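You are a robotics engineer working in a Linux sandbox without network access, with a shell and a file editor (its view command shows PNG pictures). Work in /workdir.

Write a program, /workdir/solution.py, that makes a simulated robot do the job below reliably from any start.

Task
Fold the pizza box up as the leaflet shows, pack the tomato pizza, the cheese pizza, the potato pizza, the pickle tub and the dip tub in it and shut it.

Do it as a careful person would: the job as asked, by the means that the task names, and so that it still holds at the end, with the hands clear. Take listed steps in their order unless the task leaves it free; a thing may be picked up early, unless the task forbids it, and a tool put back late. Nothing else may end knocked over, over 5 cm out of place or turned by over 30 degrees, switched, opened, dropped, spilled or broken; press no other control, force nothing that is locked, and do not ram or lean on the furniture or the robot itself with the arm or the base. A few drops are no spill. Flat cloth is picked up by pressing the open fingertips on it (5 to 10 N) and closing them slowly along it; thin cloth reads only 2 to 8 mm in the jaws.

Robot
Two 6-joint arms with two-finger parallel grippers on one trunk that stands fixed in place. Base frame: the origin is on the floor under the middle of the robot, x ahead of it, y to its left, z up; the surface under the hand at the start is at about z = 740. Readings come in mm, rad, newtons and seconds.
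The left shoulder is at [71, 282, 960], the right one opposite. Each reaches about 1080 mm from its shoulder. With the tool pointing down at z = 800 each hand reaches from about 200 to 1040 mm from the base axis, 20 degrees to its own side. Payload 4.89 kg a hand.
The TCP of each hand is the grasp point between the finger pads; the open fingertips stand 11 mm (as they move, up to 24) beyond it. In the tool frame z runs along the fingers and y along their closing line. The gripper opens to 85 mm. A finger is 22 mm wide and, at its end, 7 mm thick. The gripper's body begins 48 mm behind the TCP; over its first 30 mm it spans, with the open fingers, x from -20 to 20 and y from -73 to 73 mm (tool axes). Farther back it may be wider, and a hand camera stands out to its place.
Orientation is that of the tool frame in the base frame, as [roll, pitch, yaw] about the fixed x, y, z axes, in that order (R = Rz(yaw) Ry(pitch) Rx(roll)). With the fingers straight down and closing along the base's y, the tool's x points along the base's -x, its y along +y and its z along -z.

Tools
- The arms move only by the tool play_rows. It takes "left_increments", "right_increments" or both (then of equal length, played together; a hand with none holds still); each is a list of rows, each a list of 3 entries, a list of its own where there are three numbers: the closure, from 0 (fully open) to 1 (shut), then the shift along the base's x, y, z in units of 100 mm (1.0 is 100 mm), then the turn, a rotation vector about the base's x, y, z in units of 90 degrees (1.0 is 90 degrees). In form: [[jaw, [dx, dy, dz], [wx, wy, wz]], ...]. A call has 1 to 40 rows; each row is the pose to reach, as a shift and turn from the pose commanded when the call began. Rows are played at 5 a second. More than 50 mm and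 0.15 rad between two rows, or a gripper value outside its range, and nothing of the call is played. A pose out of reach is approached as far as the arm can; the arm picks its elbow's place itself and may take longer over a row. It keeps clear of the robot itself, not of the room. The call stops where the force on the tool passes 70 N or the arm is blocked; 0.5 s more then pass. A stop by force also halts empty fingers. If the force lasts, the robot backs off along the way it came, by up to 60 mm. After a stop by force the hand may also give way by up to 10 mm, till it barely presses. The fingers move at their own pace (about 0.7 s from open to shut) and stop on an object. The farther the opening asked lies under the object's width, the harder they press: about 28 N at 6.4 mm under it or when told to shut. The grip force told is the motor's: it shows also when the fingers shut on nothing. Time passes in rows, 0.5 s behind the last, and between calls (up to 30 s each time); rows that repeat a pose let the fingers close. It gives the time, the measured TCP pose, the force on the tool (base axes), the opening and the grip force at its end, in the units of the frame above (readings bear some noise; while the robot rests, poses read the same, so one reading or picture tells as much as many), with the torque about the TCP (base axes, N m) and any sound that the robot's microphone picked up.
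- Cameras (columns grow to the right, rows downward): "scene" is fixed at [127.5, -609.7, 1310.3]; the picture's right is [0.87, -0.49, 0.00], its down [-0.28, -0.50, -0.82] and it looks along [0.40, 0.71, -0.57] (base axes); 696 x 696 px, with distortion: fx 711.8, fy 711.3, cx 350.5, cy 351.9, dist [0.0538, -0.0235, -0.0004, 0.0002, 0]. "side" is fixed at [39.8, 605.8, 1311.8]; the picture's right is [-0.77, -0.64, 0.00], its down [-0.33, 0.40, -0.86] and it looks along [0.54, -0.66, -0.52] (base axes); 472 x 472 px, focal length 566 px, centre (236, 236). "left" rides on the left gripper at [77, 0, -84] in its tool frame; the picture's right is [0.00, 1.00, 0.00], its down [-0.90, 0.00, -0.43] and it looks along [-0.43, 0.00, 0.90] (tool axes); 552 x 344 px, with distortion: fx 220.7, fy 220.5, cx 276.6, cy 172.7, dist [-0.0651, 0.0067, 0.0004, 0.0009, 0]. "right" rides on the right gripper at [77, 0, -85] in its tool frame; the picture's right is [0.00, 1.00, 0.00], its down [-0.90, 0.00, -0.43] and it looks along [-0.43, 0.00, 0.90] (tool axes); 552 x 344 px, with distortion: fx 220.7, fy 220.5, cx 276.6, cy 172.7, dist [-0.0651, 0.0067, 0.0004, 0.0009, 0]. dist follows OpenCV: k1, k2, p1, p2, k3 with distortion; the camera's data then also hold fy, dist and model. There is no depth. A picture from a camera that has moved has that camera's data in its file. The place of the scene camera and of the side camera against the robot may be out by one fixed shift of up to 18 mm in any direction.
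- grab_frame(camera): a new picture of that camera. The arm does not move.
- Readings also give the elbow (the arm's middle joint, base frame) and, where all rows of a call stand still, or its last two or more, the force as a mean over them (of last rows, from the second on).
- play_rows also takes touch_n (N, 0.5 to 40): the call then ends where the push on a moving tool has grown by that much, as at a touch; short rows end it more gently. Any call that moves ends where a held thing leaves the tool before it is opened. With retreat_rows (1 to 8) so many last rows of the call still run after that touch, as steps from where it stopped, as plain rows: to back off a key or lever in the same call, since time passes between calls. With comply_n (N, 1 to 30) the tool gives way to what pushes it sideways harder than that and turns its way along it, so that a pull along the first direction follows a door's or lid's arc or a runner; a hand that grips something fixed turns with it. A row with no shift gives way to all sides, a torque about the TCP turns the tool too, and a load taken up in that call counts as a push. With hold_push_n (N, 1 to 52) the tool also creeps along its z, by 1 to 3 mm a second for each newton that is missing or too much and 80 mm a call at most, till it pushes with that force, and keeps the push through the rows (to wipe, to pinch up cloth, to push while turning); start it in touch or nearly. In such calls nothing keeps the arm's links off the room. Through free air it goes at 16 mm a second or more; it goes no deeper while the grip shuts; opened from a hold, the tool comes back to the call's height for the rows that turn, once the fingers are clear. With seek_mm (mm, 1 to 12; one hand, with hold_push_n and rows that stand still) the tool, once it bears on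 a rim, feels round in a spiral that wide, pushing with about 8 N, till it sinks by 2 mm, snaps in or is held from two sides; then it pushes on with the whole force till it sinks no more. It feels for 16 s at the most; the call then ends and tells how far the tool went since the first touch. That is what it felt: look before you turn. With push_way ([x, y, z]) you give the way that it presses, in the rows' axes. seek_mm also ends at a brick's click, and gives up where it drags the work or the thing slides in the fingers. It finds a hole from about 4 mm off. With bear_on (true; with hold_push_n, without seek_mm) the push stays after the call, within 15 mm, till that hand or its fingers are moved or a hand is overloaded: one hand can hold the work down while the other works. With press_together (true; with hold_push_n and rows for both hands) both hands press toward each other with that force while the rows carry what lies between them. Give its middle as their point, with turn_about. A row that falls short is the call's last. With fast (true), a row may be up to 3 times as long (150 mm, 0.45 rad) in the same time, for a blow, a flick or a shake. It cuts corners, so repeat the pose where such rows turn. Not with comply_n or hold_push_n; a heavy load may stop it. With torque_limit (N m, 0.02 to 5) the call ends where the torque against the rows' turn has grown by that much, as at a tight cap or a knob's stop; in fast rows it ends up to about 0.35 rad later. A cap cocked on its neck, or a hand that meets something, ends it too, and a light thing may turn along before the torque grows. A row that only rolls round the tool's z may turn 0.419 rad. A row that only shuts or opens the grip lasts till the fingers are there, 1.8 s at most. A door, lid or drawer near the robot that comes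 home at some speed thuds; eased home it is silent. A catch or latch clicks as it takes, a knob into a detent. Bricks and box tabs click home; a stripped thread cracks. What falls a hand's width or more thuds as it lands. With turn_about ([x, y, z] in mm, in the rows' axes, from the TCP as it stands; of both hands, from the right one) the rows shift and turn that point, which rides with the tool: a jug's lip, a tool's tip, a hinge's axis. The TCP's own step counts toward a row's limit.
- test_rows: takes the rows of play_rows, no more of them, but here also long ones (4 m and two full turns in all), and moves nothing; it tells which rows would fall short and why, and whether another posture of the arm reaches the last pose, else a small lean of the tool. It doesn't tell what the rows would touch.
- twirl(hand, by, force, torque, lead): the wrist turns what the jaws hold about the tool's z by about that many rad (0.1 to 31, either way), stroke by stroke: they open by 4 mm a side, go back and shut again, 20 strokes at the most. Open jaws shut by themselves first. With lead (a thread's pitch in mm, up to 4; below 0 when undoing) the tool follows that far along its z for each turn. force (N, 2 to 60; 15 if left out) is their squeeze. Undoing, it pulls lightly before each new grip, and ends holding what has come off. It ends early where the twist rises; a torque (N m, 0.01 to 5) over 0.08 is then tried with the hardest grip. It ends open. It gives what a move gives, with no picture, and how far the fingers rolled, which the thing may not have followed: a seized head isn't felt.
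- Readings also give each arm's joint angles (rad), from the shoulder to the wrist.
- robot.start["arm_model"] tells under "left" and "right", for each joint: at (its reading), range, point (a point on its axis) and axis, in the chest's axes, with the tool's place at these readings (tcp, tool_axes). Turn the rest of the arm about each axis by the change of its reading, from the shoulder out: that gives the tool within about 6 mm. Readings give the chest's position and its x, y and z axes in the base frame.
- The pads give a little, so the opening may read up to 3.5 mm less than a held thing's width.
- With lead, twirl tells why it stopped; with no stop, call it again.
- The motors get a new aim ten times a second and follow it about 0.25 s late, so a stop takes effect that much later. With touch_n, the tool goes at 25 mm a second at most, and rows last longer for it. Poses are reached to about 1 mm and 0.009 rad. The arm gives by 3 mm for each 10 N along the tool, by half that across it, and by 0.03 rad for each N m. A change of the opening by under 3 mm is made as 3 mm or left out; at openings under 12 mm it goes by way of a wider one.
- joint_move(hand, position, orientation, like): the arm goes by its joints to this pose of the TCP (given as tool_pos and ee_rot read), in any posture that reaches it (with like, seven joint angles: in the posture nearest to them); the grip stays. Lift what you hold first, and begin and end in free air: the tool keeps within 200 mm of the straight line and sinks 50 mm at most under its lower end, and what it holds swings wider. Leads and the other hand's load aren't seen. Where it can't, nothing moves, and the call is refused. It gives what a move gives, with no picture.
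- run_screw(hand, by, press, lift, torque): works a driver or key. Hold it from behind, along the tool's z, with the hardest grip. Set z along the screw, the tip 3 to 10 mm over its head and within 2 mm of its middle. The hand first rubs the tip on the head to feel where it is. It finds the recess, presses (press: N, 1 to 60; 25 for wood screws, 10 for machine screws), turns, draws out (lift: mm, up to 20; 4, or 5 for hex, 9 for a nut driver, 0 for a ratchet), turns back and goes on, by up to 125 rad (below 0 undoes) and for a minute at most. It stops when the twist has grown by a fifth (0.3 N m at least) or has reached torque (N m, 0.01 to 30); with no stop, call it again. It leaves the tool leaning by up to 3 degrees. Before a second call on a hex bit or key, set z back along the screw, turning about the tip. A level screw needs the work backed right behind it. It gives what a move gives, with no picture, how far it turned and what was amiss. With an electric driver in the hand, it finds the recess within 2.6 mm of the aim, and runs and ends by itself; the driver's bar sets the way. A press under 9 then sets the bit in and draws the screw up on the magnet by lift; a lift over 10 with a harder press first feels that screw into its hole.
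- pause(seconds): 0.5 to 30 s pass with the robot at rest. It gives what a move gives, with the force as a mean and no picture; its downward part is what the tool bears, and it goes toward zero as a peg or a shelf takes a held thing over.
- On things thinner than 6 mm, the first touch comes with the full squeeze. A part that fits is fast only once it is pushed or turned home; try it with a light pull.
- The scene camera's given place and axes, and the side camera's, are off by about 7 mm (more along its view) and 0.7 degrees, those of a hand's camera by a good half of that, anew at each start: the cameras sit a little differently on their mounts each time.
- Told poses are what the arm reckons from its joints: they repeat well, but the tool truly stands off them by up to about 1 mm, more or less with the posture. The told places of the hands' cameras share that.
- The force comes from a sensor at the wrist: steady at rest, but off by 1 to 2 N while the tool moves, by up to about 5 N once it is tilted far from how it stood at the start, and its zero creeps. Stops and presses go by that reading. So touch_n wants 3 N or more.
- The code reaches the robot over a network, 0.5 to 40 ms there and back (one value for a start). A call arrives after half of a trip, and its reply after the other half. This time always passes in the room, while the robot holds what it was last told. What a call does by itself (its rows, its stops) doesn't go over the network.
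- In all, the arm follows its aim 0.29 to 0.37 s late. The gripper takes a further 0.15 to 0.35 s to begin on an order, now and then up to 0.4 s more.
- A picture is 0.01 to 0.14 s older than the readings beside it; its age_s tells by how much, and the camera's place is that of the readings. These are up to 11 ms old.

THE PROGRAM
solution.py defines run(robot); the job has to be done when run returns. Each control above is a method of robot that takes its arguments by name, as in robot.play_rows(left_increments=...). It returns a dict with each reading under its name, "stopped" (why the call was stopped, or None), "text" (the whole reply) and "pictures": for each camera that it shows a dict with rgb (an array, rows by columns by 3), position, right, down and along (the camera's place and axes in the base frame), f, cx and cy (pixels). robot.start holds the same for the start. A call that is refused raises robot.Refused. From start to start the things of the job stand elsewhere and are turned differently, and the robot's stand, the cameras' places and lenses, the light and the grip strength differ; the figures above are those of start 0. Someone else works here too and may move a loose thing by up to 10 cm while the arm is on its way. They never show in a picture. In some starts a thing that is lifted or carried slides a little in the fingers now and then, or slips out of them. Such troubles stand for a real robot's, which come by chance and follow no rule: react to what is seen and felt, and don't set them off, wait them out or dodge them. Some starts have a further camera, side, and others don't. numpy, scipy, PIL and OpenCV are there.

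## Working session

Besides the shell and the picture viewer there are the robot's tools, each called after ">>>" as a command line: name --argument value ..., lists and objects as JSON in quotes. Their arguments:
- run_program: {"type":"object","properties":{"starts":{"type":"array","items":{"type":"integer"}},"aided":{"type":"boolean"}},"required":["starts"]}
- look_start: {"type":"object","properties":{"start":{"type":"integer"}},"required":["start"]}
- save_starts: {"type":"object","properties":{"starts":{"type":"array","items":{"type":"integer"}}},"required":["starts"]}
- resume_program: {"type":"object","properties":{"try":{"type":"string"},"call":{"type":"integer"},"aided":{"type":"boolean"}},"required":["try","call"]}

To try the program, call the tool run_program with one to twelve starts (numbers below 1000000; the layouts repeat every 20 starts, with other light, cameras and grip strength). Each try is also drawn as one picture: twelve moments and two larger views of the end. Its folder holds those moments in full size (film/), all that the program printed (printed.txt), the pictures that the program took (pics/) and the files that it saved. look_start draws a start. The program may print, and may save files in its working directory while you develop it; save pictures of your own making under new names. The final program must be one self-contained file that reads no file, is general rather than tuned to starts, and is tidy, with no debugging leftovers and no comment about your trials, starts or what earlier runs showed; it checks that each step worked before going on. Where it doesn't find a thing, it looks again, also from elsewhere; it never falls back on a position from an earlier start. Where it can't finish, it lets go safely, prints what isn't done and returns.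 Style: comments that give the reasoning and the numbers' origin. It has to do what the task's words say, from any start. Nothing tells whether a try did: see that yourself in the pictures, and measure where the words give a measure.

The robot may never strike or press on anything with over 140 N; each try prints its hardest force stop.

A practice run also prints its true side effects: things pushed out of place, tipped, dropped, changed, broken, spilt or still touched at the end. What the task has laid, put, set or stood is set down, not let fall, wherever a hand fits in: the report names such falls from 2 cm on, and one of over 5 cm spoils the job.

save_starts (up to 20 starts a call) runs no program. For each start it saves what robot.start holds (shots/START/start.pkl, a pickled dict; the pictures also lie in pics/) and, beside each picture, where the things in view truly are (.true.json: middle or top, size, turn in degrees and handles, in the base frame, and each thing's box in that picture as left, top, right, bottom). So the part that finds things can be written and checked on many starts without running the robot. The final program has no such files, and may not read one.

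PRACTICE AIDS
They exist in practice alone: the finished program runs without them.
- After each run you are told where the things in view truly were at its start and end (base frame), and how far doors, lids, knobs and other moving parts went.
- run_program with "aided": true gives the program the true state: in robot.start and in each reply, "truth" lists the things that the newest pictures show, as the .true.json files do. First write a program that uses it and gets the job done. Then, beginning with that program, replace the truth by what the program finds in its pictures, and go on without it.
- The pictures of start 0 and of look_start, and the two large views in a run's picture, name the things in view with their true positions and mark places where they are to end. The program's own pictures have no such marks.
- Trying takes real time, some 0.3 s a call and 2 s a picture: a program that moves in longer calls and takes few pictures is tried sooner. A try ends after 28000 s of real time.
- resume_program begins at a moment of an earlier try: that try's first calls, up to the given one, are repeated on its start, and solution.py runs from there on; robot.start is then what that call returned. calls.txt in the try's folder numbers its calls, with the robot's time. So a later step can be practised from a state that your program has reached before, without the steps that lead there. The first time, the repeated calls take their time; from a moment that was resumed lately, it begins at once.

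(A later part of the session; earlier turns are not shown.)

>>> run_program --starts '[116,117,118,119,120,121,122,123,124,125,126,127]'

```text
start 116: the program ran to its end; ended at 644 s after 350 calls; force stops 0; side effects: none; picture: runs/087_start116/film.png
truly, at the start (base frame, mm): pizza box middle [473.0, 3.0, 741.0], turned 175.0 degrees; tomato pizza middle [749.0, 116.0, 750.0], turned 171.0 degrees; pizza box inside top [473.0, 1.0, 743.0], turned 175.0 degrees; cheese pizza middle [781.0, -16.0, 750.0], turned 79.0 degrees; potato pizza middle [751.0, -122.0, 750.0], turned 164.0 degrees; pickle tub middle [793.0, 212.0, 750.0], turned 169.0 degrees; dip tub middle [774.0, -252.0, 750.0], turned 19.0 degrees; pizza box left lid wing middle [555.0, -235.0, 741.0], turned to 0.0 degrees (shut 90.0, open 0.0); pizza box left back ear middle [574.0, -121.0, 741.0], turned to 0.0 degrees (shut 90.0, open 0.0); pizza box lid middle [454.0, -223.0, 741.0], turned to 0.0 degrees (shut 90.0, open 0.0); pizza box back wall middle [463.0, -113.0, 741.0], turned to -0.0 degrees (shut 90.0, open 0.0); pizza box left front ear middle [593.0, 111.0, 741.0], turned to -0.0 degrees (shut 90.0, open 0.0); pizza box lid flap middle [446.0, -329.0, 741.0], turned to 0.0 degrees (shut 90.0, open 0.0); pizza box inner wall middle [486.0, 174.0, 741.0], turned to 0.0 degrees (shut 90.0, open 0.0); small croquette middle [520.0, -415.0, 759.0], turned -90.0 degrees; cheese potato price card middle [832.0, 468.0, 781.0], turned -90.0 degrees
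truly, at the end (base frame, mm): pizza box middle [473.0, 6.0, 741.0], turned 177.0 degrees; tomato pizza middle [430.0, 5.0, 753.0], turned 167.0 degrees; pizza box inside top [473.0, 4.0, 743.0], turned 177.0 degrees; cheese pizza middle [471.0, -44.0, 753.0], turned -14.0 degrees; potato pizza middle [515.0, 0.0, 753.0], turned 161.0 degrees; pickle tub middle [443.0, 59.0, 753.0], turned 77.0 degrees; dip tub middle [510.0, 54.0, 753.0], turned -73.0 degrees; pizza box wall top middle [477.0, 94.0, 791.0], turned to 86.6 degrees (shut 90.0, open 0.0); pizza box front wall middle [477.0, 97.0, 766.0], turned to 89.4 degrees (shut 90.0, open 0.0); pizza box back wall middle [468.0, -87.0, 766.0], turned to 87.5 degrees (shut 90.0, open 0.0); pizza box inner wall middle [477.0, 90.0, 767.0], turned to 92.5 degrees (shut 90.0, open 0.0); pizza box lid flap middle [477.0, 86.0, 768.0], turned to 86.3 degrees (shut 90.0, open 0.0); pizza box right front ear middle [420.0, 97.0, 766.0], turned to 89.6 degrees (shut 90.0, open 0.0); pizza box left front ear middle [534.0, 91.0, 766.0], turned to 89.6 degrees (shut 90.0, open 0.0); pizza box left back ear middle [527.0, -86.0, 766.0], turned to 89.4 degrees (shut 90.0, open 0.0); pizza box right back ear middle [409.0, -80.0, 766.0], turned to 89.4 degrees (shut 90.0, open 0.0)
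truly, parts that move: pizza box left lid wing turns from 90 (shut) to 0 (open) degrees: 0 at the start, 0 to 172 on the way, 94.5 at the end; pizza box left back ear turns from 90 (shut) to 0 (open) degrees: 0 at the start, -68.4 to 90 on the way, 89.4 at the end; pizza box lid turns from 90 (shut) to 0 (open) degrees: 0 at the start, -0.3 to 93.4 on the way, 93.4 at the end; pizza box back wall turns from 90 (shut) to 0 (open) degrees: -0 at the start, -0 to 90.5 on the way, 87.5 at the end; pizza box left front ear turns from 90 (shut) to 0 (open) degrees: -0 at the start, -68.4 to 90.5 on the way, 89.6 at the end; pizza box lid flap turns from 90 (shut) to 0 (open) degrees: 0 at the start, -2.5 to 101.6 on the way, 86.3 at the end; pizza box inner wall turns from 90 (shut) to 0 (open) degrees: 0 at the start, 0 to 108.2 on the way, 92.5 at the end; pizza box wall top turns from 90 (shut) to 0 (open) degrees: -0 at the start, -0 to 97.4 on the way, 86.6 at the end
While trying to pack the cheese pizza: the cheese pizza slipped out.
The box is folded, packed and shut.

start 117: the program ran to its end; ended at 662 s after 359 calls; force stops 0; side effects: none; picture: runs/087_start117/film.png
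truly, at the start (base frame, mm): pizza box middle [539.0, -31.0, 741.0], turned 151.0 degrees; tomato pizza middle [762.0, 76.0, 750.0], turned -131.0 degrees; pizza box inside top [538.0, -33.0, 743.0], turned 151.0 degrees; cheese pizza middle [772.0, -31.0, 750.0], turned -175.0 degrees; potato pizza middle [756.0, -135.0, 750.0], turned 139.0 degrees; pickle tub middle [700.0, 183.0, 750.0], turned 69.0 degrees; dip tub middle [662.0, -303.0, 750.0], turned -118.0 degrees; pizza box left lid wing middle [515.0, -282.0, 741.0], turned to 0.0 degrees (shut 90.0, open 0.0); pizza box left back ear middle [579.0, -186.0, 741.0], turned to 0.0 degrees (shut 90.0, open 0.0); pizza box lid middle [428.0, -230.0, 741.0], turned to 0.0 degrees (shut 90.0, open 0.0); pizza box back wall middle [482.0, -133.0, 741.0], turned to -0.0 degrees (shut 90.0, open 0.0); pizza box left side middle [636.0, -85.0, 741.0], turned to 0.0 degrees (shut 90.0, open 0.0); pizza box right front ear middle [498.0, 125.0, 741.0], turned to -0.0 degrees (shut 90.0, open 0.0); pizza box lid flap middle [377.0, -323.0, 741.0], turned to 0.0 degrees (shut 90.0, open 0.0); pizza box inner wall middle [622.0, 119.0, 741.0], turned to 0.0 degrees (shut 90.0, open 0.0); small croquette middle [520.0, -465.0, 759.0], turned -90.0 degrees
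truly, at the end (base frame, mm): pizza box middle [538.0, -28.0, 741.0], turned 161.0 degrees; tomato pizza middle [496.0, -16.0, 753.0], turned -149.0 degrees; pizza box inside top [538.0, -30.0, 743.0], turned 161.0 degrees; cheese pizza middle [524.0, -75.0, 753.0], turned 77.0 degrees; potato pizza middle [580.0, -45.0, 753.0], turned 120.0 degrees; pickle tub middle [526.0, 32.0, 753.0], turned -40.0 degrees; dip tub middle [588.0, 8.0, 753.0], turned 134.0 degrees; pizza box wall top middle [567.0, 56.0, 791.0], turned to 87.2 degrees (shut 90.0, open 0.0); pizza box front wall middle [568.0, 59.0, 766.0], turned to 89.4 degrees (shut 90.0, open 0.0); pizza box back wall middle [508.0, -116.0, 766.0], turned to 87.5 degrees (shut 90.0, open 0.0); pizza box lid flap middle [564.0, 48.0, 769.0], turned to 86.8 degrees (shut 90.0, open 0.0); pizza box inner wall middle [566.0, 52.0, 767.0], turned to 92.0 degrees (shut 90.0, open 0.0); pizza box left front ear middle [621.0, 37.0, 766.0], turned to 89.6 degrees (shut 90.0, open 0.0); pizza box right front ear middle [513.0, 74.0, 766.0], turned to 89.6 degrees (shut 90.0, open 0.0); pizza box right back ear middle [454.0, -93.0, 766.0], turned to 89.4 degrees (shut 90.0, open 0.0); pizza box left back ear middle [566.0, -131.0, 766.0], turned to 89.4 degrees (shut 90.0, open 0.0)
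truly, parts that move: pizza box left lid wing turns from 90 (shut) to 0 (open) degrees: 0 at the start, 0 to 172 on the way, 94 at the end; pizza box left back ear turns from 90 (shut) to 0 (open) degrees: 0 at the start, -70.2 to 90 on the way, 89.4 at the end; pizza box lid turns from 90 (shut) to 0 (open) degrees: 0 at the start, -0.3 to 92.8 on the way, 92.8 at the end; pizza box back wall turns from 90 (shut) to 0 (open) degrees: -0 at the start, -0 to 90.5 on the way, 87.5 at the end; pizza box left side turns from 90 (shut) to 0 (open) degrees: 0 at the start, 0 to 158.3 on the way, 89.9 at the end; pizza box right front ear turns from 90 (shut) to 0 (open) degrees: -0 at the start, -70.1 to 91.7 on the way, 89.6 at the end; pizza box lid flap turns from 90 (shut) to 0 (open) degrees: 0 at the start, -1.6 to 101.5 on the way, 86.8 at the end; pizza box inner wall turns from 90 (shut) to 0 (open) degrees: 0 at the start, 0 to 109.1 on the way, 92 at the end
The box is folded, packed and shut.

start 118: the program ran to its end; ended at 613 s after 330 calls; force stops 0; side effects: none; picture: runs/087_start118/film.png
truly, at the start (base frame, mm): pizza box middle [425.0, 13.0, 741.0], turned -172.0 degrees; tomato pizza middle [654.0, 37.0, 750.0], turned 163.0 degrees; pizza box inside top [425.0, 11.0, 743.0], turned -172.0 degrees; cheese pizza middle [772.0, 215.0, 750.0], turned -157.0 degrees; potato pizza middle [660.0, -104.0, 750.0], turned 22.0 degrees; pickle tub middle [670.0, 165.0, 750.0], turned -70.0 degrees; dip tub middle [665.0, -192.0, 750.0], turned -120.0 degrees; pizza box left lid wing middle [557.0, -201.0, 741.0], turned to 0.0 degrees (shut 90.0, open 0.0); pizza box left back ear middle [551.0, -86.0, 741.0], turned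 to 0.0 degrees (shut 90.0, open 0.0); pizza box lid middle [456.0, -212.0, 741.0], turned to 0.0 degrees (shut 90.0, open 0.0); pizza box back wall middle [441.0, -102.0, 741.0], turned to -0.0 degrees (shut 90.0, open 0.0); pizza box lid flap middle [471.0, -318.0, 741.0], turned to 0.0 degrees (shut 90.0, open 0.0); potato rack middle [602.0, 525.0, 765.0], turned -90.0 degrees; leaflet middle [834.0, -78.0, 873.0], turned -90.0 degrees; cheese potato price card middle [782.0, 468.0, 781.0], turned -90.0 degrees; pizza box left front ear middle [518.0, 145.0, 741.0], turned to -0.0 degrees (shut 90.0, open 0.0)
truly, at the end (base frame, mm): pizza box middle [424.0, 17.0, 741.0], turned -173.0 degrees; tomato pizza middle [381.0, 9.0, 753.0], turned 171.0 degrees; pizza box inside top [424.0, 15.0, 743.0], turned -173.0 degrees; cheese pizza middle [430.0, -32.0, 753.0], turned 120.0 degrees; potato pizza middle [465.0, 20.0, 753.0], turned 30.0 degrees; pickle tub middle [384.0, 63.0, 753.0], turned -153.0 degrees; dip tub middle [450.0, 72.0, 753.0], turned 158.0 degrees; pizza box wall top middle [413.0, 105.0, 791.0], turned to 86.6 degrees (shut 90.0, open 0.0); pizza box front wall middle [412.0, 108.0, 766.0], turned to 89.4 degrees (shut 90.0, open 0.0); pizza box back wall middle [436.0, -75.0, 766.0], turned to 87.5 degrees (shut 90.0, open 0.0); pizza box inner wall middle [413.0, 101.0, 767.0], turned to 92.5 degrees (shut 90.0, open 0.0); pizza box lid flap middle [414.0, 96.0, 769.0], turned to 86.6 degrees (shut 90.0, open 0.0); pizza box right front ear middle [356.0, 97.0, 766.0], turned to 89.6 degrees (shut 90.0, open 0.0); pizza box left front ear middle [470.0, 112.0, 766.0], turned to 89.6 degrees (shut 90.0, open 0.0); pizza box left back ear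 middle [494.0, -63.0, 766.0], turned to 89.4 degrees (shut 90.0, open 0.0); pizza box right back ear middle [377.0, -79.0, 766.0], turned to 89.4 degrees (shut 90.0, open 0.0)
truly, parts that move: pizza box left lid wing turns from 90 (shut) to 0 (open) degrees: 0 at the start, 0 to 172 on the way, 95 at the end; pizza box left back ear turns from 90 (shut) to 0 (open) degrees: 0 at the start, -71.9 to 90 on the way, 89.4 at the end; pizza box lid turns from 90 (shut) to 0 (open) degrees: 0 at the start, -0.2 to 93.1 on the way, 93.1 at the end; pizza box back wall turns from 90 (shut) to 0 (open) degrees: -0 at the start, -0 to 90.5 on the way, 87.5 at the end; pizza box lid flap turns from 90 (shut) to 0 (open) degrees: 0 at the start, -2.2 to 102.6 on the way, 86.6 at the end; pizza box left front ear turns from 90 (shut) to 0 (open) degrees: -0 at the start, -71.9 to 90.2 on the way, 89.6 at the end; pizza box inner wall turns from 90 (shut) to 0 (open) degrees: 0 at the start, 0 to 108.7 on the way, 92.5 at the end; pizza box wall top turns from 90 (shut) to 0 (open) degrees: -0 at the start, -0 to 97.4 on the way, 86.6 at the end
The box is folded, packed and shut.

start 119: the program ran to its end; ended at 630 s after 334 calls; force stops 0; side effects: none; picture: runs/087_start119/film.png
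truly, at the start (base frame, mm): pizza box middle [526.0, 68.0, 741.0], turned -172.0 degrees; tomato pizza middle [735.0, 172.0, 750.0], turned 91.0 degrees; pizza box inside top [526.0, 66.0, 743.0], turned -172.0 degrees; cheese pizza middle [799.0, 72.0, 750.0], turned -28.0 degrees; potato pizza middle [797.0, -24.0, 750.0], turned -160.0 degrees; pickle tub middle [748.0, 293.0, 750.0], turned 5.0 degrees; dip tub middle [741.0, -189.0, 750.0], turned -171.0 degrees; pizza box left lid wing middle [659.0, -146.0, 741.0], turned to 0.0 degrees (shut 90.0, open 0.0); pizza box lid flap middle [573.0, -262.0, 741.0], turned to 0.0 degrees (shut 90.0, open 0.0); pizza box lid middle [558.0, -157.0, 741.0], turned to 0.0 degrees (shut 90.0, open 0.0); small croquette middle [570.0, -365.0, 759.0], turned -90.0 degrees; pizza box left back ear middle [652.0, -31.0, 741.0], turned to 0.0 degrees (shut 90.0, open 0.0); pizza box left front ear middle [620.0, 200.0, 741.0], turned to -0.0 degrees (shut 90.0, open 0.0); pizza box inner wall middle [502.0, 238.0, 741.0], turned to 0.0 degrees (shut 90.0, open 0.0); pizza box back wall middle [542.0, -47.0, 741.0], turned to -0.0 degrees (shut 90.0, open 0.0); pizza box right lid wing middle [458.0, -174.0, 741.0], turned to 0.0 degrees (shut 90.0, open 0.0)
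truly, at the end (base frame, mm): pizza box middle [526.0, 71.0, 741.0], turned -173.0 degrees; tomato pizza middle [484.0, 63.0, 753.0], turned 98.0 degrees; pizza box inside top [526.0, 69.0, 743.0], turned -173.0 degrees; cheese pizza middle [533.0, 24.0, 753.0], turned -111.0 degrees; potato pizza middle [569.0, 74.0, 753.0], turned -152.0 degrees; pickle tub middle [487.0, 118.0, 753.0], turned -77.0 degrees; dip tub middle [553.0, 127.0, 753.0], turned 76.0 degrees; pizza box wall top middle [515.0, 159.0, 791.0], turned to 87.2 degrees (shut 90.0, open 0.0); pizza box front wall middle [515.0, 162.0, 766.0], turned to 89.4 degrees (shut 90.0, open 0.0); pizza box back wall middle [537.0, -21.0, 766.0], turned to 87.4 degrees (shut 90.0, open 0.0); pizza box lid flap middle [516.0, 151.0, 770.0], turned to 87.0 degrees (shut 90.0, open 0.0); pizza box inner wall middle [516.0, 155.0, 767.0], turned to 92.0 degrees (shut 90.0, open 0.0); pizza box right front ear middle [458.0, 152.0, 766.0], turned to 89.6 degrees (shut 90.0, open 0.0); pizza box left front ear middle [572.0, 166.0, 766.0], turned to 89.6 degrees (shut 90.0, open 0.0); pizza box left back ear middle [596.0, -9.0, 766.0], turned to 89.4 degrees (shut 90.0, open 0.0); pizza box right back ear middle [478.0, -24.0, 766.0], turned to 89.4 degrees (shut 90.0, open 0.0)
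truly, parts that move: pizza box left lid wing turns from 90 (shut) to 0 (open) degrees: 0 at the start, 0 to 172 on the way, 91.7 at the end; pizza box lid flap turns from 90 (shut) to 0 (open) degrees: 0 at the start, -1.8 to 100.4 on the way, 87 at the end; pizza box lid turns from 90 (shut) to 0 (open) degrees: 0 at the start, -0.2 to 92.6 on the way, 92.6 at the end; pizza box left back ear turns from 90 (shut) to 0 (open) degrees: 0 at the start, -68.4 to 90 on the way, 89.4 at the end; pizza box left front ear turns from 90 (shut) to 0 (open) degrees: -0 at the start, -68.4 to 90.5 on the way, 89.6 at the end; pizza box inner wall turns from 90 (shut) to 0 (open) degrees: 0 at the start, 0 to 106.8 on the way, 92 at the end; pizza box back wall turns from 90 (shut) to 0 (open) degrees: -0 at the start, -0 to 90.5 on the way, 87.4 at the end; pizza box right lid wing turns from 90 (shut) to 0 (open) degrees: 0 at the start, 0 to 172 on the way, 92.8 at the end
The box is folded, packed and shut.

start 120: the program ran to its end; ended at 631 s after 333 calls; force stops 0; side effects: none; picture: runs/087_start120/film.png
truly, at the start (base frame, mm): pizza box middle [463.0, 76.0, 741.0], turned 148.0 degrees; tomato pizza middle [693.0, 111.0, 750.0], turned 94.0 degrees; pizza box inside top [462.0, 75.0, 743.0], turned 148.0 degrees; cheese pizza middle [654.0, 22.0, 750.0], turned 177.0 degrees; potato pizza middle [672.0, -62.0, 750.0], turned 176.0 degrees; pickle tub middle [717.0, 243.0, 750.0], turned 5.0 degrees; dip tub middle [600.0, -226.0, 750.0], turned 106.0 degrees; pizza box inner wall middle [553.0, 222.0, 741.0], turned to 0.0 degrees (shut 90.0, open 0.0); pizza box wall top middle [538.0, 199.0, 741.0], turned to -0.0 degrees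 (shut 90.0, open 0.0); pizza box front wall middle [524.0, 175.0, 741.0], turned to -0.0 degrees (shut 90.0, open 0.0); pizza box left front ear middle [619.0, 118.0, 741.0], turned to -0.0 degrees (shut 90.0, open 0.0); pizza box right front ear middle [430.0, 235.0, 741.0], turned to -0.0 degrees (shut 90.0, open 0.0); round tub lid middle [669.0, -470.0, 745.0], turned -90.0 degrees; small croquette middle [470.0, -365.0, 759.0], turned -90.0 degrees; sauce tub middle [582.0, -470.0, 755.0], turned -90.0 degrees; pizza box left side middle [557.0, 18.0, 741.0], turned to 0.0 degrees (shut 90.0, open 0.0)
truly, at the end (base frame, mm): pizza box middle [462.0, 80.0, 741.0], turned 172.0 degrees; tomato pizza middle [417.0, 84.0, 753.0], turned 86.0 degrees; pizza box inside top [461.0, 78.0, 743.0], turned 172.0 degrees; cheese pizza middle [454.0, 33.0, 753.0], turned 80.0 degrees; potato pizza middle [501.0, 73.0, 753.0], turned 169.0 degrees; pickle tub middle [433.0, 134.0, 753.0], turned -93.0 degrees; dip tub middle [500.0, 128.0, 753.0], turned 8.0 degrees; pizza box wall top middle [474.0, 168.0, 791.0], turned to 87.2 degrees (shut 90.0, open 0.0); pizza box front wall middle [475.0, 171.0, 766.0], turned to 89.4 degrees (shut 90.0, open 0.0); pizza box back wall middle [448.0, -12.0, 766.0], turned to 87.5 degrees (shut 90.0, open 0.0); pizza box lid flap middle [473.0, 160.0, 770.0], turned to 86.8 degrees (shut 90.0, open 0.0); pizza box inner wall middle [474.0, 164.0, 767.0], turned to 91.9 degrees (shut 90.0, open 0.0); pizza box right front ear middle [417.0, 176.0, 766.0], turned to 89.6 degrees (shut 90.0, open 0.0); pizza box left front ear middle [531.0, 160.0, 766.0], turned to 89.6 degrees (shut 90.0, open 0.0); pizza box left back ear middle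 [507.0, -16.0, 766.0], turned to 89.4 degrees (shut 90.0, open 0.0); pizza box right back ear middle [391.0, 1.0, 766.0], turned to 89.4 degrees (shut 90.0, open 0.0)
truly, parts that move: pizza box inner wall turns from 90 (shut) to 0 (open) degrees: 0 at the start, 0 to 108.3 on the way, 91.9 at the end; pizza box wall top turns from 90 (shut) to 0 (open) degrees: -0 at the start, -0 to 97.8 on the way, 87.2 at the end; pizza box front wall turns from 90 (shut) to 0 (open) degrees: -0 at the start, -0.1 to 90.5 on the way, 89.4 at the end; pizza box left front ear turns from 90 (shut) to 0 (open) degrees: -0 at the start, -70.3 to 90.4 on the way, 89.6 at the end; pizza box right front ear turns from 90 (shut) to 0 (open) degrees: -0 at the start, -72.2 to 90.1 on the way, 89.6 at the end; pizza box left side turns from 90 (shut) to 0 (open) degrees: 0 at the start, 0 to 158.3 on the way, 89.9 at the end; pizza box left lid wing turns from 90 (shut) to 0 (open) degrees: 0 at the start, 0 to 172 on the way, 95.5 at the end; pizza box right side turns from 90 (shut) to 0 (open) degrees: 0 at the start, 0 to 158.9 on the way, 89.9 at the end
The box is folded, packed and shut.

start 121: the program ran to its end; ended at 1032 s after 562 calls; force stops 0; side effects: none; picture: runs/087_start121/film.png
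truly, at the start (base frame, mm): pizza box middle [446.0, 108.0, 741.0], turned -175.0 degrees; tomato pizza middle [715.0, 140.0, 750.0], turned 161.0 degrees; pizza box inside top [446.0, 106.0, 743.0], turned -175.0 degrees; cheese pizza middle [709.0, 32.0, 750.0], turned 150.0 degrees; potato pizza middle [713.0, -93.0, 750.0], turned 161.0 degrees; pickle tub middle [677.0, 241.0, 750.0], turned 35.0 degrees; dip tub middle [715.0, -184.0, 750.0], turned -140.0 degrees; cheese potato price card middle [782.0, 518.0, 781.0], turned -90.0 degrees; card holder middle [781.0, 633.0, 811.0], turned -90.0 degrees; pizza box left lid wing middle [565.0, -114.0, 741.0], turned to 0.0 degrees (shut 90.0, open 0.0); pizza box lid flap middle [473.0, -225.0, 741.0], turned to 0.0 degrees (shut 90.0, open 0.0); pizza box left front ear middle [547.0, 234.0, 741.0], turned to -0.0 degrees (shut 90.0, open 0.0); slotted block middle [782.0, 575.0, 754.0], turned -90.0 degrees; pizza box lid middle [464.0, -119.0, 741.0], turned to 0.0 degrees (shut 90.0, open 0.0); potato rack middle [602.0, 575.0, 765.0], turned -90.0 degrees; small croquette middle [470.0, -365.0, 759.0], turned -90.0 degrees
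truly, at the end (base frame, mm): pizza box middle [447.0, 104.0, 741.0], turned -177.0 degrees; tomato pizza middle [404.0, 99.0, 753.0], turned 165.0 degrees; pizza box inside top [447.0, 103.0, 743.0], turned -177.0 degrees; cheese pizza middle [449.0, 57.0, 753.0], turned 63.0 degrees; potato pizza middle [488.0, 103.0, 753.0], turned 166.0 degrees; pickle tub middle [411.0, 153.0, 753.0], turned -52.0 degrees; dip tub middle [670.0, 30.0, 750.0], turned 153.0 degrees; pizza box lid flap middle [462.0, -170.0, 886.0], turned to 56.6 degrees (shut 90.0, open 0.0); pizza box lid middle [459.0, -100.0, 817.0], turned to 1.5 degrees (shut 90.0, open 0.0); pizza box right lid wing middle [378.0, -96.0, 835.0], turned to 96.4 degrees (shut 90.0, open 0.0); pizza box left lid wing middle [538.0, -87.0, 835.0], turned to 94.7 degrees (shut 90.0, open 0.0); pizza box wall top middle [442.0, 193.0, 791.0], turned to 87.8 degrees (shut 90.0, open 0.0); pizza box front wall middle [442.0, 196.0, 766.0], turned to 89.4 degrees (shut 90.0, open 0.0); pizza box inner wall middle [442.0, 189.0, 767.0], turned to 91.4 degrees (shut 90.0, open 0.0); pizza box right front ear middle [385.0, 189.0, 766.0], turned to 89.6 degrees (shut 90.0, open 0.0); pizza box left front ear middle [499.0, 196.0, 766.0], turned to 89.6 degrees (shut 90.0, open 0.0)
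truly, parts that move: pizza box left lid wing turns from 90 (shut) to 0 (open) degrees: 0 at the start, 0 to 172 on the way, 94.7 at the end; pizza box lid flap turns from 90 (shut) to 0 (open) degrees: 0 at the start, -1.4 to 56.7 on the way, 56.6 at the end; pizza box left front ear turns from 90 (shut) to 0 (open) degrees: -0 at the start, -71.5 to 90.2 on the way, 89.6 at the end; pizza box lid turns from 90 (shut) to 0 (open) degrees: 0 at the start, -0.2 to 12.6 on the way, 1.5 at the end; pizza box front wall turns from 90 (shut) to 0 (open) degrees: -0 at the start, -0.1 to 90.5 on the way, 89.4 at the end; pizza box wall top turns from 90 (shut) to 0 (open) degrees: -0 at the start, -0 to 97.6 on the way, 87.8 at the end; pizza box inner wall turns from 90 (shut) to 0 (open) degrees: 0 at the start, 0 to 108.1 on the way, 91.4 at the end; pizza box right lid wing turns from 90 (shut) to 0 (open) degrees: 0 at the start, -0.1 to 172 on the way, 96.4 at the end
While trying to pack the dip tub: the dip tub slipped out.
While trying to pack the dip tub: the dip tub could not be gripped.
While trying to pack the dip tub: the dip tub could not be gripped.
While trying to pack the dip tub: the dip tub could not be gripped.
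While trying to pack the dip tub: the dip tub could not be gripped.
While trying to pack the dip tub: the dip tub could not be gripped.
Stopped: could not pack the dip tub. Not done: pack the pizzas and tubs; shut the box.

start 122: the program ran to its end; ended at 663 s after 366 calls; force stops 0; side effects: none; picture: runs/087_start122/film.png
truly, at the start (base frame, mm): pizza box middle [527.0, 181.0, 741.0], turned -173.0 degrees; tomato pizza middle [766.0, 62.0, 750.0], turned 146.0 degrees; pizza box inside top [527.0, 179.0, 743.0], turned -173.0 degrees; cheese pizza middle [736.0, 246.0, 750.0], turned -105.0 degrees; potato pizza middle [774.0, -49.0, 750.0], turned -147.0 degrees; pickle tub middle [722.0, 147.0, 750.0], turned 159.0 degrees; dip tub middle [645.0, -249.0, 750.0], turned -90.0 degrees; pizza box inner wall middle [506.0, 351.0, 741.0], turned to 0.0 degrees (shut 90.0, open 0.0); pizza box left front ear middle [623.0, 311.0, 741.0], turned to -0.0 degrees (shut 90.0, open 0.0); pizza box wall top middle [509.0, 324.0, 741.0], turned to -0.0 degrees (shut 90.0, open 0.0); pizza box front wall middle [513.0, 296.0, 741.0], turned to -0.0 degrees (shut 90.0, open 0.0); pizza box lid flap middle [569.0, -150.0, 741.0], turned to 0.0 degrees (shut 90.0, open 0.0); pizza box left side middle [638.0, 195.0, 741.0], turned to 0.0 degrees (shut 90.0, open 0.0); pizza box lid middle [556.0, -45.0, 741.0], turned to 0.0 degrees (shut 90.0, open 0.0); potato rack middle [652.0, 575.0, 765.0], turned -90.0 degrees; pizza box right front ear middle [402.0, 284.0, 741.0], turned to -0.0 degrees (shut 90.0, open 0.0)
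truly, at the end (base frame, mm): pizza box middle [527.0, 181.0, 741.0], turned -173.0 degrees; tomato pizza middle [484.0, 171.0, 753.0], turned 153.0 degrees; pizza box inside top [527.0, 180.0, 743.0], turned -173.0 degrees; cheese pizza middle [533.0, 132.0, 753.0], turned 173.0 degrees; potato pizza middle [569.0, 185.0, 753.0], turned -139.0 degrees; pickle tub middle [488.0, 228.0, 753.0], turned 76.0 degrees; dip tub middle [554.0, 237.0, 753.0], turned -174.0 degrees; pizza box wall top middle [515.0, 269.0, 791.0], turned to 87.2 degrees (shut 90.0, open 0.0); pizza box front wall middle [515.0, 272.0, 766.0], turned to 89.4 degrees (shut 90.0, open 0.0); pizza box back wall middle [539.0, 89.0, 766.0], turned to 87.5 degrees (shut 90.0, open 0.0); pizza box lid flap middle [516.0, 261.0, 769.0], turned to 86.7 degrees (shut 90.0, open 0.0); pizza box inner wall middle [516.0, 265.0, 767.0], turned to 92.0 degrees (shut 90.0, open 0.0); pizza box right front ear middle [459.0, 262.0, 766.0], turned to 89.6 degrees (shut 90.0, open 0.0); pizza box left front ear middle [572.0, 276.0, 766.0], turned to 89.6 degrees (shut 90.0, open 0.0); pizza box left back ear middle [597.0, 101.0, 766.0], turned to 89.4 degrees (shut 90.0, open 0.0); pizza box right back ear middle [480.0, 86.0, 766.0], turned to 89.4 degrees (shut 90.0, open 0.0)
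truly, parts that move: pizza box inner wall turns from 90 (shut) to 0 (open) degrees: 0 at the start, 0 to 108.4 on the way, 92 at the end; pizza box left front ear turns from 90 (shut) to 0 (open) degrees: -0 at the start, -69.6 to 93.4 on the way, 89.6 at the end; pizza box wall top turns from 90 (shut) to 0 (open) degrees: -0 at the start, -0 to 97.4 on the way, 87.2 at the end; pizza box front wall turns from 90 (shut) to 0 (open) degrees: -0 at the start, -0 to 90.6 on the way, 89.4 at the end; pizza box lid flap turns from 90 (shut) to 0 (open) degrees: 0 at the start, -6.3 to 104.5 on the way, 86.7 at the end; pizza box left side turns from 90 (shut) to 0 (open) degrees: 0 at the start, 0 to 158.1 on the way, 90.1 at the end; pizza box lid turns from 90 (shut) to 0 (open) degrees: 0 at the start, -1.7 to 92.9 on the way, 92.9 at the end; pizza box right front ear turns from 90 (shut) to 0 (open) degrees: -0 at the start, -72.1 to 92.5 on the way, 89.6 at the end
The box is folded, packed and shut.

start 123: the program ran to its end; ended at 614 s after 336 calls; force stops 0; side effects: none; picture: runs/087_start123/film.png
truly, at the start (base frame, mm): pizza box middle [550.0, -67.0, 741.0], turned 174.0 degrees; tomato pizza middle [810.0, 116.0, 750.0], turned 43.0 degrees; pizza box inside top [550.0, -68.0, 743.0], turned 174.0 degrees; cheese pizza middle [818.0, -146.0, 750.0], turned 156.0 degrees; potato pizza middle [691.0, -403.0, 750.0], turned -111.0 degrees; pickle tub middle [789.0, -29.0, 750.0], turned -7.0 degrees; dip tub middle [799.0, -314.0, 750.0], turned 50.0 degrees; pizza box left lid wing middle [627.0, -306.0, 741.0], turned to 0.0 degrees (shut 90.0, open 0.0); pizza box lid middle [527.0, -293.0, 741.0], turned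 to 0.0 degrees (shut 90.0, open 0.0); pizza box lid flap middle [516.0, -399.0, 741.0], turned to 0.0 degrees (shut 90.0, open 0.0); pizza box left back ear middle [649.0, -193.0, 741.0], turned to 0.0 degrees (shut 90.0, open 0.0); pizza box wall top middle [565.0, 77.0, 741.0], turned to -0.0 degrees (shut 90.0, open 0.0); small croquette middle [570.0, -515.0, 759.0], turned -90.0 degrees; pizza box inner wall middle [568.0, 104.0, 741.0], turned to 0.0 degrees (shut 90.0, open 0.0); pizza box front wall middle [562.0, 49.0, 741.0], turned to -0.0 degrees (shut 90.0, open 0.0); pizza box back wall middle [538.0, -182.0, 741.0], turned to -0.0 degrees (shut 90.0, open 0.0)
truly, at the end (base frame, mm): pizza box middle [552.0, -67.0, 741.0], turned 175.0 degrees; tomato pizza middle [507.0, -66.0, 753.0], turned 38.0 degrees; pizza box inside top [551.0, -69.0, 743.0], turned 175.0 degrees; cheese pizza middle [546.0, -115.0, 753.0], turned 61.0 degrees; potato pizza middle [592.0, -73.0, 753.0], turned -116.0 degrees; pickle tub middle [522.0, -12.0, 753.0], turned -102.0 degrees; dip tub middle [589.0, -19.0, 753.0], turned -45.0 degrees; pizza box wall top middle [560.0, 21.0, 791.0], turned to 87.9 degrees (shut 90.0, open 0.0); pizza box front wall middle [560.0, 25.0, 766.0], turned to 89.4 degrees (shut 90.0, open 0.0); pizza box back wall middle [543.0, -159.0, 766.0], turned to 87.5 degrees (shut 90.0, open 0.0); pizza box lid flap middle [559.0, 13.0, 769.0], turned to 86.7 degrees (shut 90.0, open 0.0); pizza box inner wall middle [559.0, 17.0, 767.0], turned to 91.3 degrees (shut 90.0, open 0.0); pizza box right front ear middle [502.0, 26.0, 766.0], turned to 89.6 degrees (shut 90.0, open 0.0); pizza box left front ear middle [617.0, 16.0, 766.0], turned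 to 89.6 degrees (shut 90.0, open 0.0); pizza box right back ear middle [485.0, -150.0, 766.0], turned to 89.4 degrees (shut 90.0, open 0.0); pizza box left back ear middle [602.0, -160.0, 766.0], turned to 89.4 degrees (shut 90.0, open 0.0)
truly, parts that move: pizza box left lid wing turns from 90 (shut) to 0 (open) degrees: 0 at the start, 0 to 172 on the way, 94.4 at the end; pizza box lid turns from 90 (shut) to 0 (open) degrees: 0 at the start, -0.3 to 93 on the way, 93 at the end; pizza box lid flap turns from 90 (shut) to 0 (open) degrees: 0 at the start, -1.3 to 100 on the way, 86.7 at the end; pizza box left back ear turns from 90 (shut) to 0 (open) degrees: 0 at the start, -69.2 to 90 on the way, 89.4 at the end; pizza box wall top turns from 90 (shut) to 0 (open) degrees: -0 at the start, -0 to 97.6 on the way, 87.9 at the end; pizza box inner wall turns from 90 (shut) to 0 (open) degrees: 0 at the start, 0 to 106.6 on the way, 91.3 at the end; pizza box front wall turns from 90 (shut) to 0 (open) degrees: -0 at the start, -0.1 to 90.5 on the way, 89.4 at the end; pizza box back wall turns from 90 (shut) to 0 (open) degrees: -0 at the start, -0 to 90.5 on the way, 87.5 at the end
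The box is folded, packed and shut.

start 124: the program ran to its end; ended at 634 s after 343 calls; force stops 0; side effects: pz potato broken; picture: runs/087_start124/film.png
truly, at the start (base frame, mm): pizza box middle [573.0, 74.0, 741.0], turned -179.0 degrees; tomato pizza middle [774.0, 33.0, 750.0], turned 125.0 degrees; pizza box inside top [573.0, 72.0, 743.0], turned -179.0 degrees; cheese pizza middle [790.0, -258.0, 750.0], turned 56.0 degrees; potato pizza middle [772.0, 156.0, 750.0], turned 110.0 degrees; pickle tub middle [729.0, 255.0, 750.0], turned -178.0 degrees; dip tub middle [765.0, -143.0, 750.0], turned 103.0 degrees; pizza box right lid wing middle [477.0, -159.0, 741.0], turned to 0.0 degrees (shut 90.0, open 0.0); pizza box inner wall middle [569.0, 245.0, 741.0], turned to 0.0 degrees (shut 90.0, open 0.0); pizza box lid flap middle [581.0, -260.0, 741.0], turned to 0.0 degrees (shut 90.0, open 0.0); pizza box wall top middle [569.0, 218.0, 741.0], turned to -0.0 degrees (shut 90.0, open 0.0); pizza box lid middle [578.0, -154.0, 741.0], turned to 0.0 degrees (shut 90.0, open 0.0); pizza box front wall middle [570.0, 190.0, 741.0], turned to -0.0 degrees (shut 90.0, open 0.0); pizza box left front ear middle [681.0, 194.0, 741.0], turned to -0.0 degrees (shut 90.0, open 0.0); small croquette middle [520.0, -365.0, 759.0], turned -90.0 degrees; chicken bite middle [442.0, -360.0, 758.0], turned -90.0 degrees
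truly, at the end (base frame, mm): pizza box middle [572.0, 74.0, 741.0], turned -180.0 degrees; tomato pizza middle [529.0, 71.0, 753.0], turned 124.0 degrees; pizza box inside top [572.0, 72.0, 743.0], turned -180.0 degrees; cheese pizza middle [573.0, 24.0, 753.0], turned -33.0 degrees; potato pizza middle [616.0, 71.0, 753.0], turned 110.0 degrees; pickle tub middle [539.0, 126.0, 753.0], turned 92.0 degrees; dip tub middle [606.0, 125.0, 753.0], turned 43.0 degrees; pizza box wall top middle [572.0, 162.0, 791.0], turned to 86.9 degrees (shut 90.0, open 0.0); pizza box front wall middle [572.0, 166.0, 766.0], turned to 89.4 degrees (shut 90.0, open 0.0); pizza box back wall middle [572.0, -19.0, 766.0], turned to 87.4 degrees (shut 90.0, open 0.0); pizza box lid flap middle [572.0, 154.0, 770.0], turned to 86.9 degrees (shut 90.0, open 0.0); pizza box inner wall middle [572.0, 158.0, 767.0], turned to 92.2 degrees (shut 90.0, open 0.0); pizza box right front ear middle [514.0, 162.0, 766.0], turned to 89.6 degrees (shut 90.0, open 0.0); pizza box left front ear middle [629.0, 162.0, 766.0], turned to 89.6 degrees (shut 90.0, open 0.0); pizza box left back ear middle [631.0, -15.0, 766.0], turned to 89.4 degrees (shut 90.0, open 0.0); pizza box right back ear middle [513.0, -15.0, 766.0], turned to 89.4 degrees (shut 90.0, open 0.0)
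truly, parts that move: pizza box right lid wing turns from 90 (shut) to 0 (open) degrees: 0 at the start, 0 to 172 on the way, 94.2 at the end; pizza box inner wall turns from 90 (shut) to 0 (open) degrees: 0 at the start, 0 to 108 on the way, 92.2 at the end; pizza box lid flap turns from 90 (shut) to 0 (open) degrees: 0 at the start, -1.3 to 98.9 on the way, 86.9 at the end; pizza box wall top turns from 90 (shut) to 0 (open) degrees: -0 at the start, -0 to 97.5 on the way, 86.9 at the end; pizza box lid turns from 90 (shut) to 0 (open) degrees: 0 at the start, -0.2 to 92.7 on the way, 92.7 at the end; pizza box front wall turns from 90 (shut) to 0 (open) degrees: -0 at the start, -0.1 to 90.5 on the way, 89.4 at the end; pizza box left front ear turns from 90 (shut) to 0 (open) degrees: -0 at the start, -69.7 to 93.2 on the way, 89.6 at the end; pizza box right front ear turns from 90 (shut) to 0 (open) degrees: -0 at the start, -69.9 to 90.2 on the way, 89.6 at the end
The box is folded, packed and shut.

start 125: the program ran to its end; ended at 634 s after 334 calls; force stops 0; side effects: none; picture: runs/087_start125/film.png
truly, at the start (base frame, mm): pizza box middle [507.0, 94.0, 741.0], turned -165.0 degrees; tomato pizza middle [696.0, 180.0, 750.0], turned 115.0 degrees; pizza box inside top [507.0, 92.0, 743.0], turned -165.0 degrees; cheese pizza middle [676.0, 277.0, 750.0], turned -91.0 degrees; potato pizza middle [772.0, -50.0, 750.0], turned -148.0 degrees; pickle tub middle [744.0, 32.0, 750.0], turned -11.0 degrees; dip tub middle [745.0, -145.0, 750.0], turned -101.0 degrees; pizza box left front ear middle [583.0, 236.0, 741.0], turned to -0.0 degrees (shut 90.0, open 0.0); pizza box lid flap middle [595.0, -228.0, 741.0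], turned to 0.0 degrees (shut 90.0, open 0.0); pizza box left side middle [614.0, 123.0, 741.0], turned to 0.0 degrees (shut 90.0, open 0.0); cheese potato price card middle [832.0, 518.0, 781.0], turned -90.0 degrees; small croquette middle [520.0, -365.0, 759.0], turned -90.0 degrees; pizza box lid middle [567.0, -126.0, 741.0], turned to 0.0 degrees (shut 90.0, open 0.0); pizza box right lid wing middle [470.0, -155.0, 741.0], turned to 0.0 degrees (shut 90.0, open 0.0); pizza box wall top middle [469.0, 233.0, 741.0], turned to -0.0 degrees (shut 90.0, open 0.0); pizza box inner wall middle [462.0, 259.0, 741.0], turned to 0.0 degrees (shut 90.0, open 0.0)
truly, at the end (base frame, mm): pizza box middle [505.0, 97.0, 741.0], turned -166.0 degrees; tomato pizza middle [463.0, 84.0, 753.0], turned 156.0 degrees; pizza box inside top [505.0, 95.0, 743.0], turned -166.0 degrees; cheese pizza middle [515.0, 50.0, 753.0], turned -167.0 degrees; potato pizza middle [545.0, 106.0, 753.0], turned -133.0 degrees; pickle tub middle [458.0, 137.0, 753.0], turned -86.0 degrees; dip tub middle [523.0, 156.0, 753.0], turned 153.0 degrees; pizza box wall top middle [483.0, 182.0, 791.0], turned to 87.1 degrees (shut 90.0, open 0.0); pizza box front wall middle [482.0, 186.0, 766.0], turned to 89.4 degrees (shut 90.0, open 0.0); pizza box back wall middle [528.0, 7.0, 766.0], turned to 87.5 degrees (shut 90.0, open 0.0); pizza box lid flap middle [485.0, 174.0, 769.0], turned to 86.8 degrees (shut 90.0, open 0.0); pizza box inner wall middle [484.0, 179.0, 767.0], turned to 92.1 degrees (shut 90.0, open 0.0); pizza box right front ear middle [427.0, 168.0, 766.0], turned to 89.6 degrees (shut 90.0, open 0.0); pizza box left front ear middle [538.0, 196.0, 766.0], turned to 89.6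 degrees (shut 90.0, open 0.0); pizza box right back ear middle [469.0, -4.0, 766.0], turned to 89.4 degrees (shut 90.0, open 0.0); pizza box left back ear middle [584.0, 25.0, 766.0], turned to 89.4 degrees (shut 90.0, open 0.0)
truly, parts that move: pizza box left front ear turns from 90 (shut) to 0 (open) degrees: -0 at the start, -68.7 to 90.9 on the way, 89.6 at the end; pizza box lid flap turns from 90 (shut) to 0 (open) degrees: 0 at the start, -1.8 to 103.1 on the way, 86.8 at the end; pizza box left side turns from 90 (shut) to 0 (open) degrees: 0 at the start, 0 to 157.8 on the way, 89.8 at the end; pizza box lid turns from 90 (shut) to 0 (open) degrees: 0 at the start, -1.5 to 92.9 on the way, 92.9 at the end; pizza box right lid wing turns from 90 (shut) to 0 (open) degrees: 0 at the start, 0 to 172 on the way, 93.9 at the end; pizza box wall top turns from 90 (shut) to 0 (open) degrees: -0 at the start, -0 to 97.5 on the way, 87.1 at the end; pizza box inner wall turns from 90 (shut) to 0 (open) degrees: 0 at the start, 0 to 108.5 on the way, 92.1 at the end; pizza box front wall turns from 90 (shut) to 0 (open) degrees: -0 at the start, -0.1 to 90.5 on the way, 89.4 at the end
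The box is folded, packed and shut.

start 126: the program ran to its end; ended at 639 s after 338 calls; force stops 0; side effects: none; picture: runs/087_start126/film.png
truly, at the start (base frame, mm): pizza box middle [509.0, 21.0, 741.0], turned -170.0 degrees; tomato pizza middle [765.0, 108.0, 750.0], turned 124.0 degrees; pizza box inside top [510.0, 20.0, 743.0], turned -170.0 degrees; cheese pizza middle [728.0, -128.0, 750.0], turned 83.0 degrees; potato pizza middle [749.0, -263.0, 750.0], turned 123.0 degrees; pickle tub middle [718.0, -27.0, 750.0], turned 129.0 degrees; dip tub middle [611.0, -397.0, 750.0], turned 17.0 degrees; pizza box left front ear middle [599.0, 156.0, 741.0], turned to -0.0 degrees (shut 90.0, open 0.0); pizza box lid flap middle [566.0, -308.0, 741.0], turned to 0.0 degrees (shut 90.0, open 0.0); pizza box left side middle [619.0, 40.0, 741.0], turned to 0.0 degrees (shut 90.0, open 0.0); pizza box wall top middle [485.0, 164.0, 741.0], turned to -0.0 degrees (shut 90.0, open 0.0); pizza box inner wall middle [480.0, 191.0, 741.0], turned to 0.0 degrees (shut 90.0, open 0.0); pizza box front wall middle [490.0, 136.0, 741.0], turned to -0.0 degrees (shut 90.0, open 0.0); small croquette middle [520.0, -515.0, 759.0], turned -90.0 degrees; pizza box left lid wing middle [648.0, -189.0, 741.0], turned to 0.0 degrees (shut 90.0, open 0.0); pizza box lid middle [548.0, -203.0, 741.0], turned to 0.0 degrees (shut 90.0, open 0.0)
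truly, at the end (base frame, mm): pizza box middle [508.0, 22.0, 741.0], turned -172.0 degrees; tomato pizza middle [465.0, 13.0, 753.0], turned 132.0 degrees; pizza box inside top [509.0, 20.0, 743.0], turned -172.0 degrees; cheese pizza middle [517.0, -27.0, 753.0], turned 17.0 degrees; potato pizza middle [552.0, 24.0, 753.0], turned 132.0 degrees; pickle tub middle [469.0, 67.0, 753.0], turned 48.0 degrees; dip tub middle [536.0, 77.0, 753.0], turned -65.0 degrees; pizza box wall top middle [496.0, 110.0, 791.0], turned to 87.5 degrees (shut 90.0, open 0.0); pizza box front wall middle [495.0, 113.0, 766.0], turned to 89.4 degrees (shut 90.0, open 0.0); pizza box back wall middle [522.0, -70.0, 766.0], turned to 87.5 degrees (shut 90.0, open 0.0); pizza box lid flap middle [497.0, 101.0, 769.0], turned to 86.7 degrees (shut 90.0, open 0.0); pizza box inner wall middle [496.0, 106.0, 767.0], turned to 91.7 degrees (shut 90.0, open 0.0); pizza box left front ear middle [552.0, 118.0, 766.0], turned to 89.6 degrees (shut 90.0, open 0.0); pizza box right front ear middle [439.0, 101.0, 766.0], turned to 89.6 degrees (shut 90.0, open 0.0); pizza box left back ear middle [579.0, -57.0, 766.0], turned to 89.4 degrees (shut 90.0, open 0.0); pizza box right back ear middle [463.0, -74.0, 766.0], turned to 89.4 degrees (shut 90.0, open 0.0)
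truly, parts that move: pizza box left front ear turns from 90 (shut) to 0 (open) degrees: -0 at the start, -69.8 to 92.5 on the way, 89.6 at the end; pizza box lid flap turns from 90 (shut) to 0 (open) degrees: 0 at the start, -2.3 to 100.4 on the way, 86.7 at the end; pizza box left side turns from 90 (shut) to 0 (open) degrees: 0 at the start, 0 to 158.1 on the way, 90.1 at the end; pizza box wall top turns from 90 (shut) to 0 (open) degrees: -0 at the start, -0 to 97.8 on the way, 87.5 at the end; pizza box inner wall turns from 90 (shut) to 0 (open) degrees: 0 at the start, 0 to 108.8 on the way, 91.7 at the end; pizza box front wall turns from 90 (shut) to 0 (open) degrees: -0 at the start, -0.1 to 90.6 on the way, 89.4 at the end; pizza box left lid wing turns from 90 (shut) to 0 (open) degrees: 0 at the start, 0 to 172 on the way, 94.6 at the end; pizza box lid turns from 90 (shut) to 0 (open) degrees: 0 at the start, -1.5 to 92.9 on the way, 92.9 at the end
The box is folded, packed and shut.

start 127: the program ran to its end; ended at 642 s after 337 calls; force stops 0; side effects: none; picture: runs/087_start127/film.png
truly, at the start (base frame, mm): pizza box middle [486.0, 135.0, 741.0], turned -156.0 degrees; tomato pizza middle [719.0, 156.0, 750.0], turned 158.0 degrees; pizza box inside top [487.0, 133.0, 743.0], turned -156.0 degrees; cheese pizza middle [759.0, 45.0, 750.0], turned 160.0 degrees; potato pizza middle [760.0, -153.0, 750.0], turned 118.0 degrees; pickle tub middle [747.0, 258.0, 750.0], turned -144.0 degrees; dip tub middle [684.0, -278.0, 750.0], turned 135.0 degrees; pizza box left front ear middle [540.0, 287.0, 741.0], turned to -0.0 degrees (shut 90.0, open 0.0); pizza box inner wall middle [417.0, 292.0, 741.0], turned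 to 0.0 degrees (shut 90.0, open 0.0); pizza box wall top middle [428.0, 267.0, 741.0], turned to -0.0 degrees (shut 90.0, open 0.0); pizza box front wall middle [439.0, 241.0, 741.0], turned to -0.0 degrees (shut 90.0, open 0.0); pizza box left side middle [588.0, 180.0, 741.0], turned to 0.0 degrees (shut 90.0, open 0.0); pizza box right front ear middle [337.0, 198.0, 741.0], turned to -0.0 degrees (shut 90.0, open 0.0); pizza box right lid wing middle [486.0, -117.0, 741.0], turned to 0.0 degrees (shut 90.0, open 0.0); pizza box lid flap middle [620.0, -171.0, 741.0], turned to 0.0 degrees (shut 90.0, open 0.0); small croquette middle [520.0, -365.0, 759.0], turned -90.0 degrees
truly, at the end (base frame, mm): pizza box middle [484.0, 136.0, 741.0], turned -158.0 degrees; tomato pizza middle [445.0, 117.0, 753.0], turned -179.0 degrees; pizza box inside top [484.0, 135.0, 743.0], turned -158.0 degrees; cheese pizza middle [503.0, 91.0, 753.0], turned 93.0 degrees; potato pizza middle [525.0, 151.0, 753.0], turned 142.0 degrees; pickle tub middle [434.0, 170.0, 753.0], turned 149.0 degrees; dip tub middle [496.0, 197.0, 753.0], turned 68.0 degrees; pizza box wall top middle [450.0, 218.0, 791.0], turned to 86.8 degrees (shut 90.0, open 0.0); pizza box front wall middle [449.0, 221.0, 766.0], turned to 89.4 degrees (shut 90.0, open 0.0); pizza box back wall middle [519.0, 51.0, 766.0], turned to 87.5 degrees (shut 90.0, open 0.0); pizza box lid flap middle [453.0, 210.0, 769.0], turned to 86.8 degrees (shut 90.0, open 0.0); pizza box inner wall middle [451.0, 215.0, 767.0], turned to 92.4 degrees (shut 90.0, open 0.0); pizza box right front ear middle [397.0, 196.0, 766.0], turned to 89.6 degrees (shut 90.0, open 0.0); pizza box left front ear middle [503.0, 240.0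, 766.0], turned to 89.6 degrees (shut 90.0, open 0.0); pizza box left back ear middle [572.0, 77.0, 766.0], turned to 89.4 degrees (shut 90.0, open 0.0); pizza box right back ear middle [463.0, 32.0, 766.0], turned to 89.4 degrees (shut 90.0, open 0.0)
truly, parts that move: pizza box left front ear turns from 90 (shut) to 0 (open) degrees: -0 at the start, -70.9 to 90.3 on the way, 89.6 at the end; pizza box inner wall turns from 90 (shut) to 0 (open) degrees: 0 at the start, 0 to 108.1 on the way, 92.4 at the end; pizza box wall top turns from 90 (shut) to 0 (open) degrees: -0 at the start, -0 to 97.5 on the way, 86.8 at the end; pizza box front wall turns from 90 (shut) to 0 (open) degrees: -0 at the start, -0.1 to 90.5 on the way, 89.4 at the end; pizza box left side turns from 90 (shut) to 0 (open) degrees: 0 at the start, 0 to 158.5 on the way, 89.9 at the end; pizza box right front ear turns from 90 (shut) to 0 (open) degrees: -0 at the start, -70.6 to 90.3 on the way, 89.6 at the end; pizza box right lid wing turns from 90 (shut) to 0 (open) degrees: 0 at the start, 0 to 172 on the way, 93.1 at the end; pizza box lid flap turns from 90 (shut) to 0 (open) degrees: 0 at the start, -1.5 to 102.4 on the way, 86.8 at the end
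The box is folded, packed and shut.
```

```bash
cd /workdir; ls runs/087_start121 runs/087_start121/pics | head -20; ls runs/087_start121/pics | tail -30; sed -n 285,345p runs/087_start121/calls.txt | cut -c1-260
```

```text
runs/087_start121:
calls.txt
film
film.png
pics
printed.txt
solution.py

runs/087_start121/pics:
000_left.json
000_left.png
000_right.json
000_right.png
000_scene.json
000_scene.png
000_side.json
000_side.png
002_left.json
002_left.png
003_right.json
568_right.json
568_right.png
570_left.json
570_left.png
571_right.json
571_right.png
573_left.json
573_left.png
574_right.json
574_right.png
576_left.json
576_left.png
577_right.json
577_right.png
580_left.json
580_left.png
581_right.json
581_right.png
584_left.json
584_left.png
586_left.json
586_left.png
588_left.json
588_left.png
590_left.json
590_left.png
592_left.json
592_left.png
594_left.json
594_left.png
285 530.9 s play_rows
286 533.0 s play_rows
287 534.5 s play_rows
288 537.0 s pause
289 538.1 s play_rows
290 540.0 s play_rows
291 541.7 s play_rows
292 544.8 s play_rows
293 544.8 s grab_frame
294 548.5 s play_rows
295 550.2 s play_rows
296 551.9 s play_rows
297 551.9 s grab_frame
298 555.5 s play_rows
299 558.2 s play_rows
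300 559.4 s play_rows
301 559.5 s grab_frame
302 560.8 s play_rows
303 560.8 s grab_frame
304 561.9 s play_rows
305 563.9 s play_rows
306 565.4 s play_rows
307 568.0 s pause
308 569.0 s play_rows
309 570.1 s play_rows
310 572.4 s play_rows
311 573.4 s pause
312 574.3 s play_rows
313 575.4 s play_rows
314 576.7 s play_rows
315 577.6 s play_rows
316 579.6 s play_rows
317 581.7 s play_rows
318 583.6 s play_rows
319 585.3 s play_rows
320 585.3 s grab_frame
321 587.9 s play_rows
322 587.9 s grab_frame
323 590.5 s grab_frame
324 595.6 s play_rows
325 595.6 s grab_frame
326 597.5 s grab_frame
327 602.8 s play_rows
328 602.8 s grab_frame
329 605.0 s grab_frame
330 610.4 s play_rows
331 610.5 s grab_frame
332 612.1 s grab_frame
333 617.4 s play_rows
334 617.4 s grab_frame
335 619.5 s grab_frame
336 624.8 s play_rows
337 628.1 s play_rows
338 628.1 s grab_frame
339 632.2 s play_rows
340 632.2 s grab_frame
341 633.7 s play_rows
342 633.7 s grab_frame
343 637.0 s play_rows
344 637.0 s grab_frame
345 640.4 s play_rows
```

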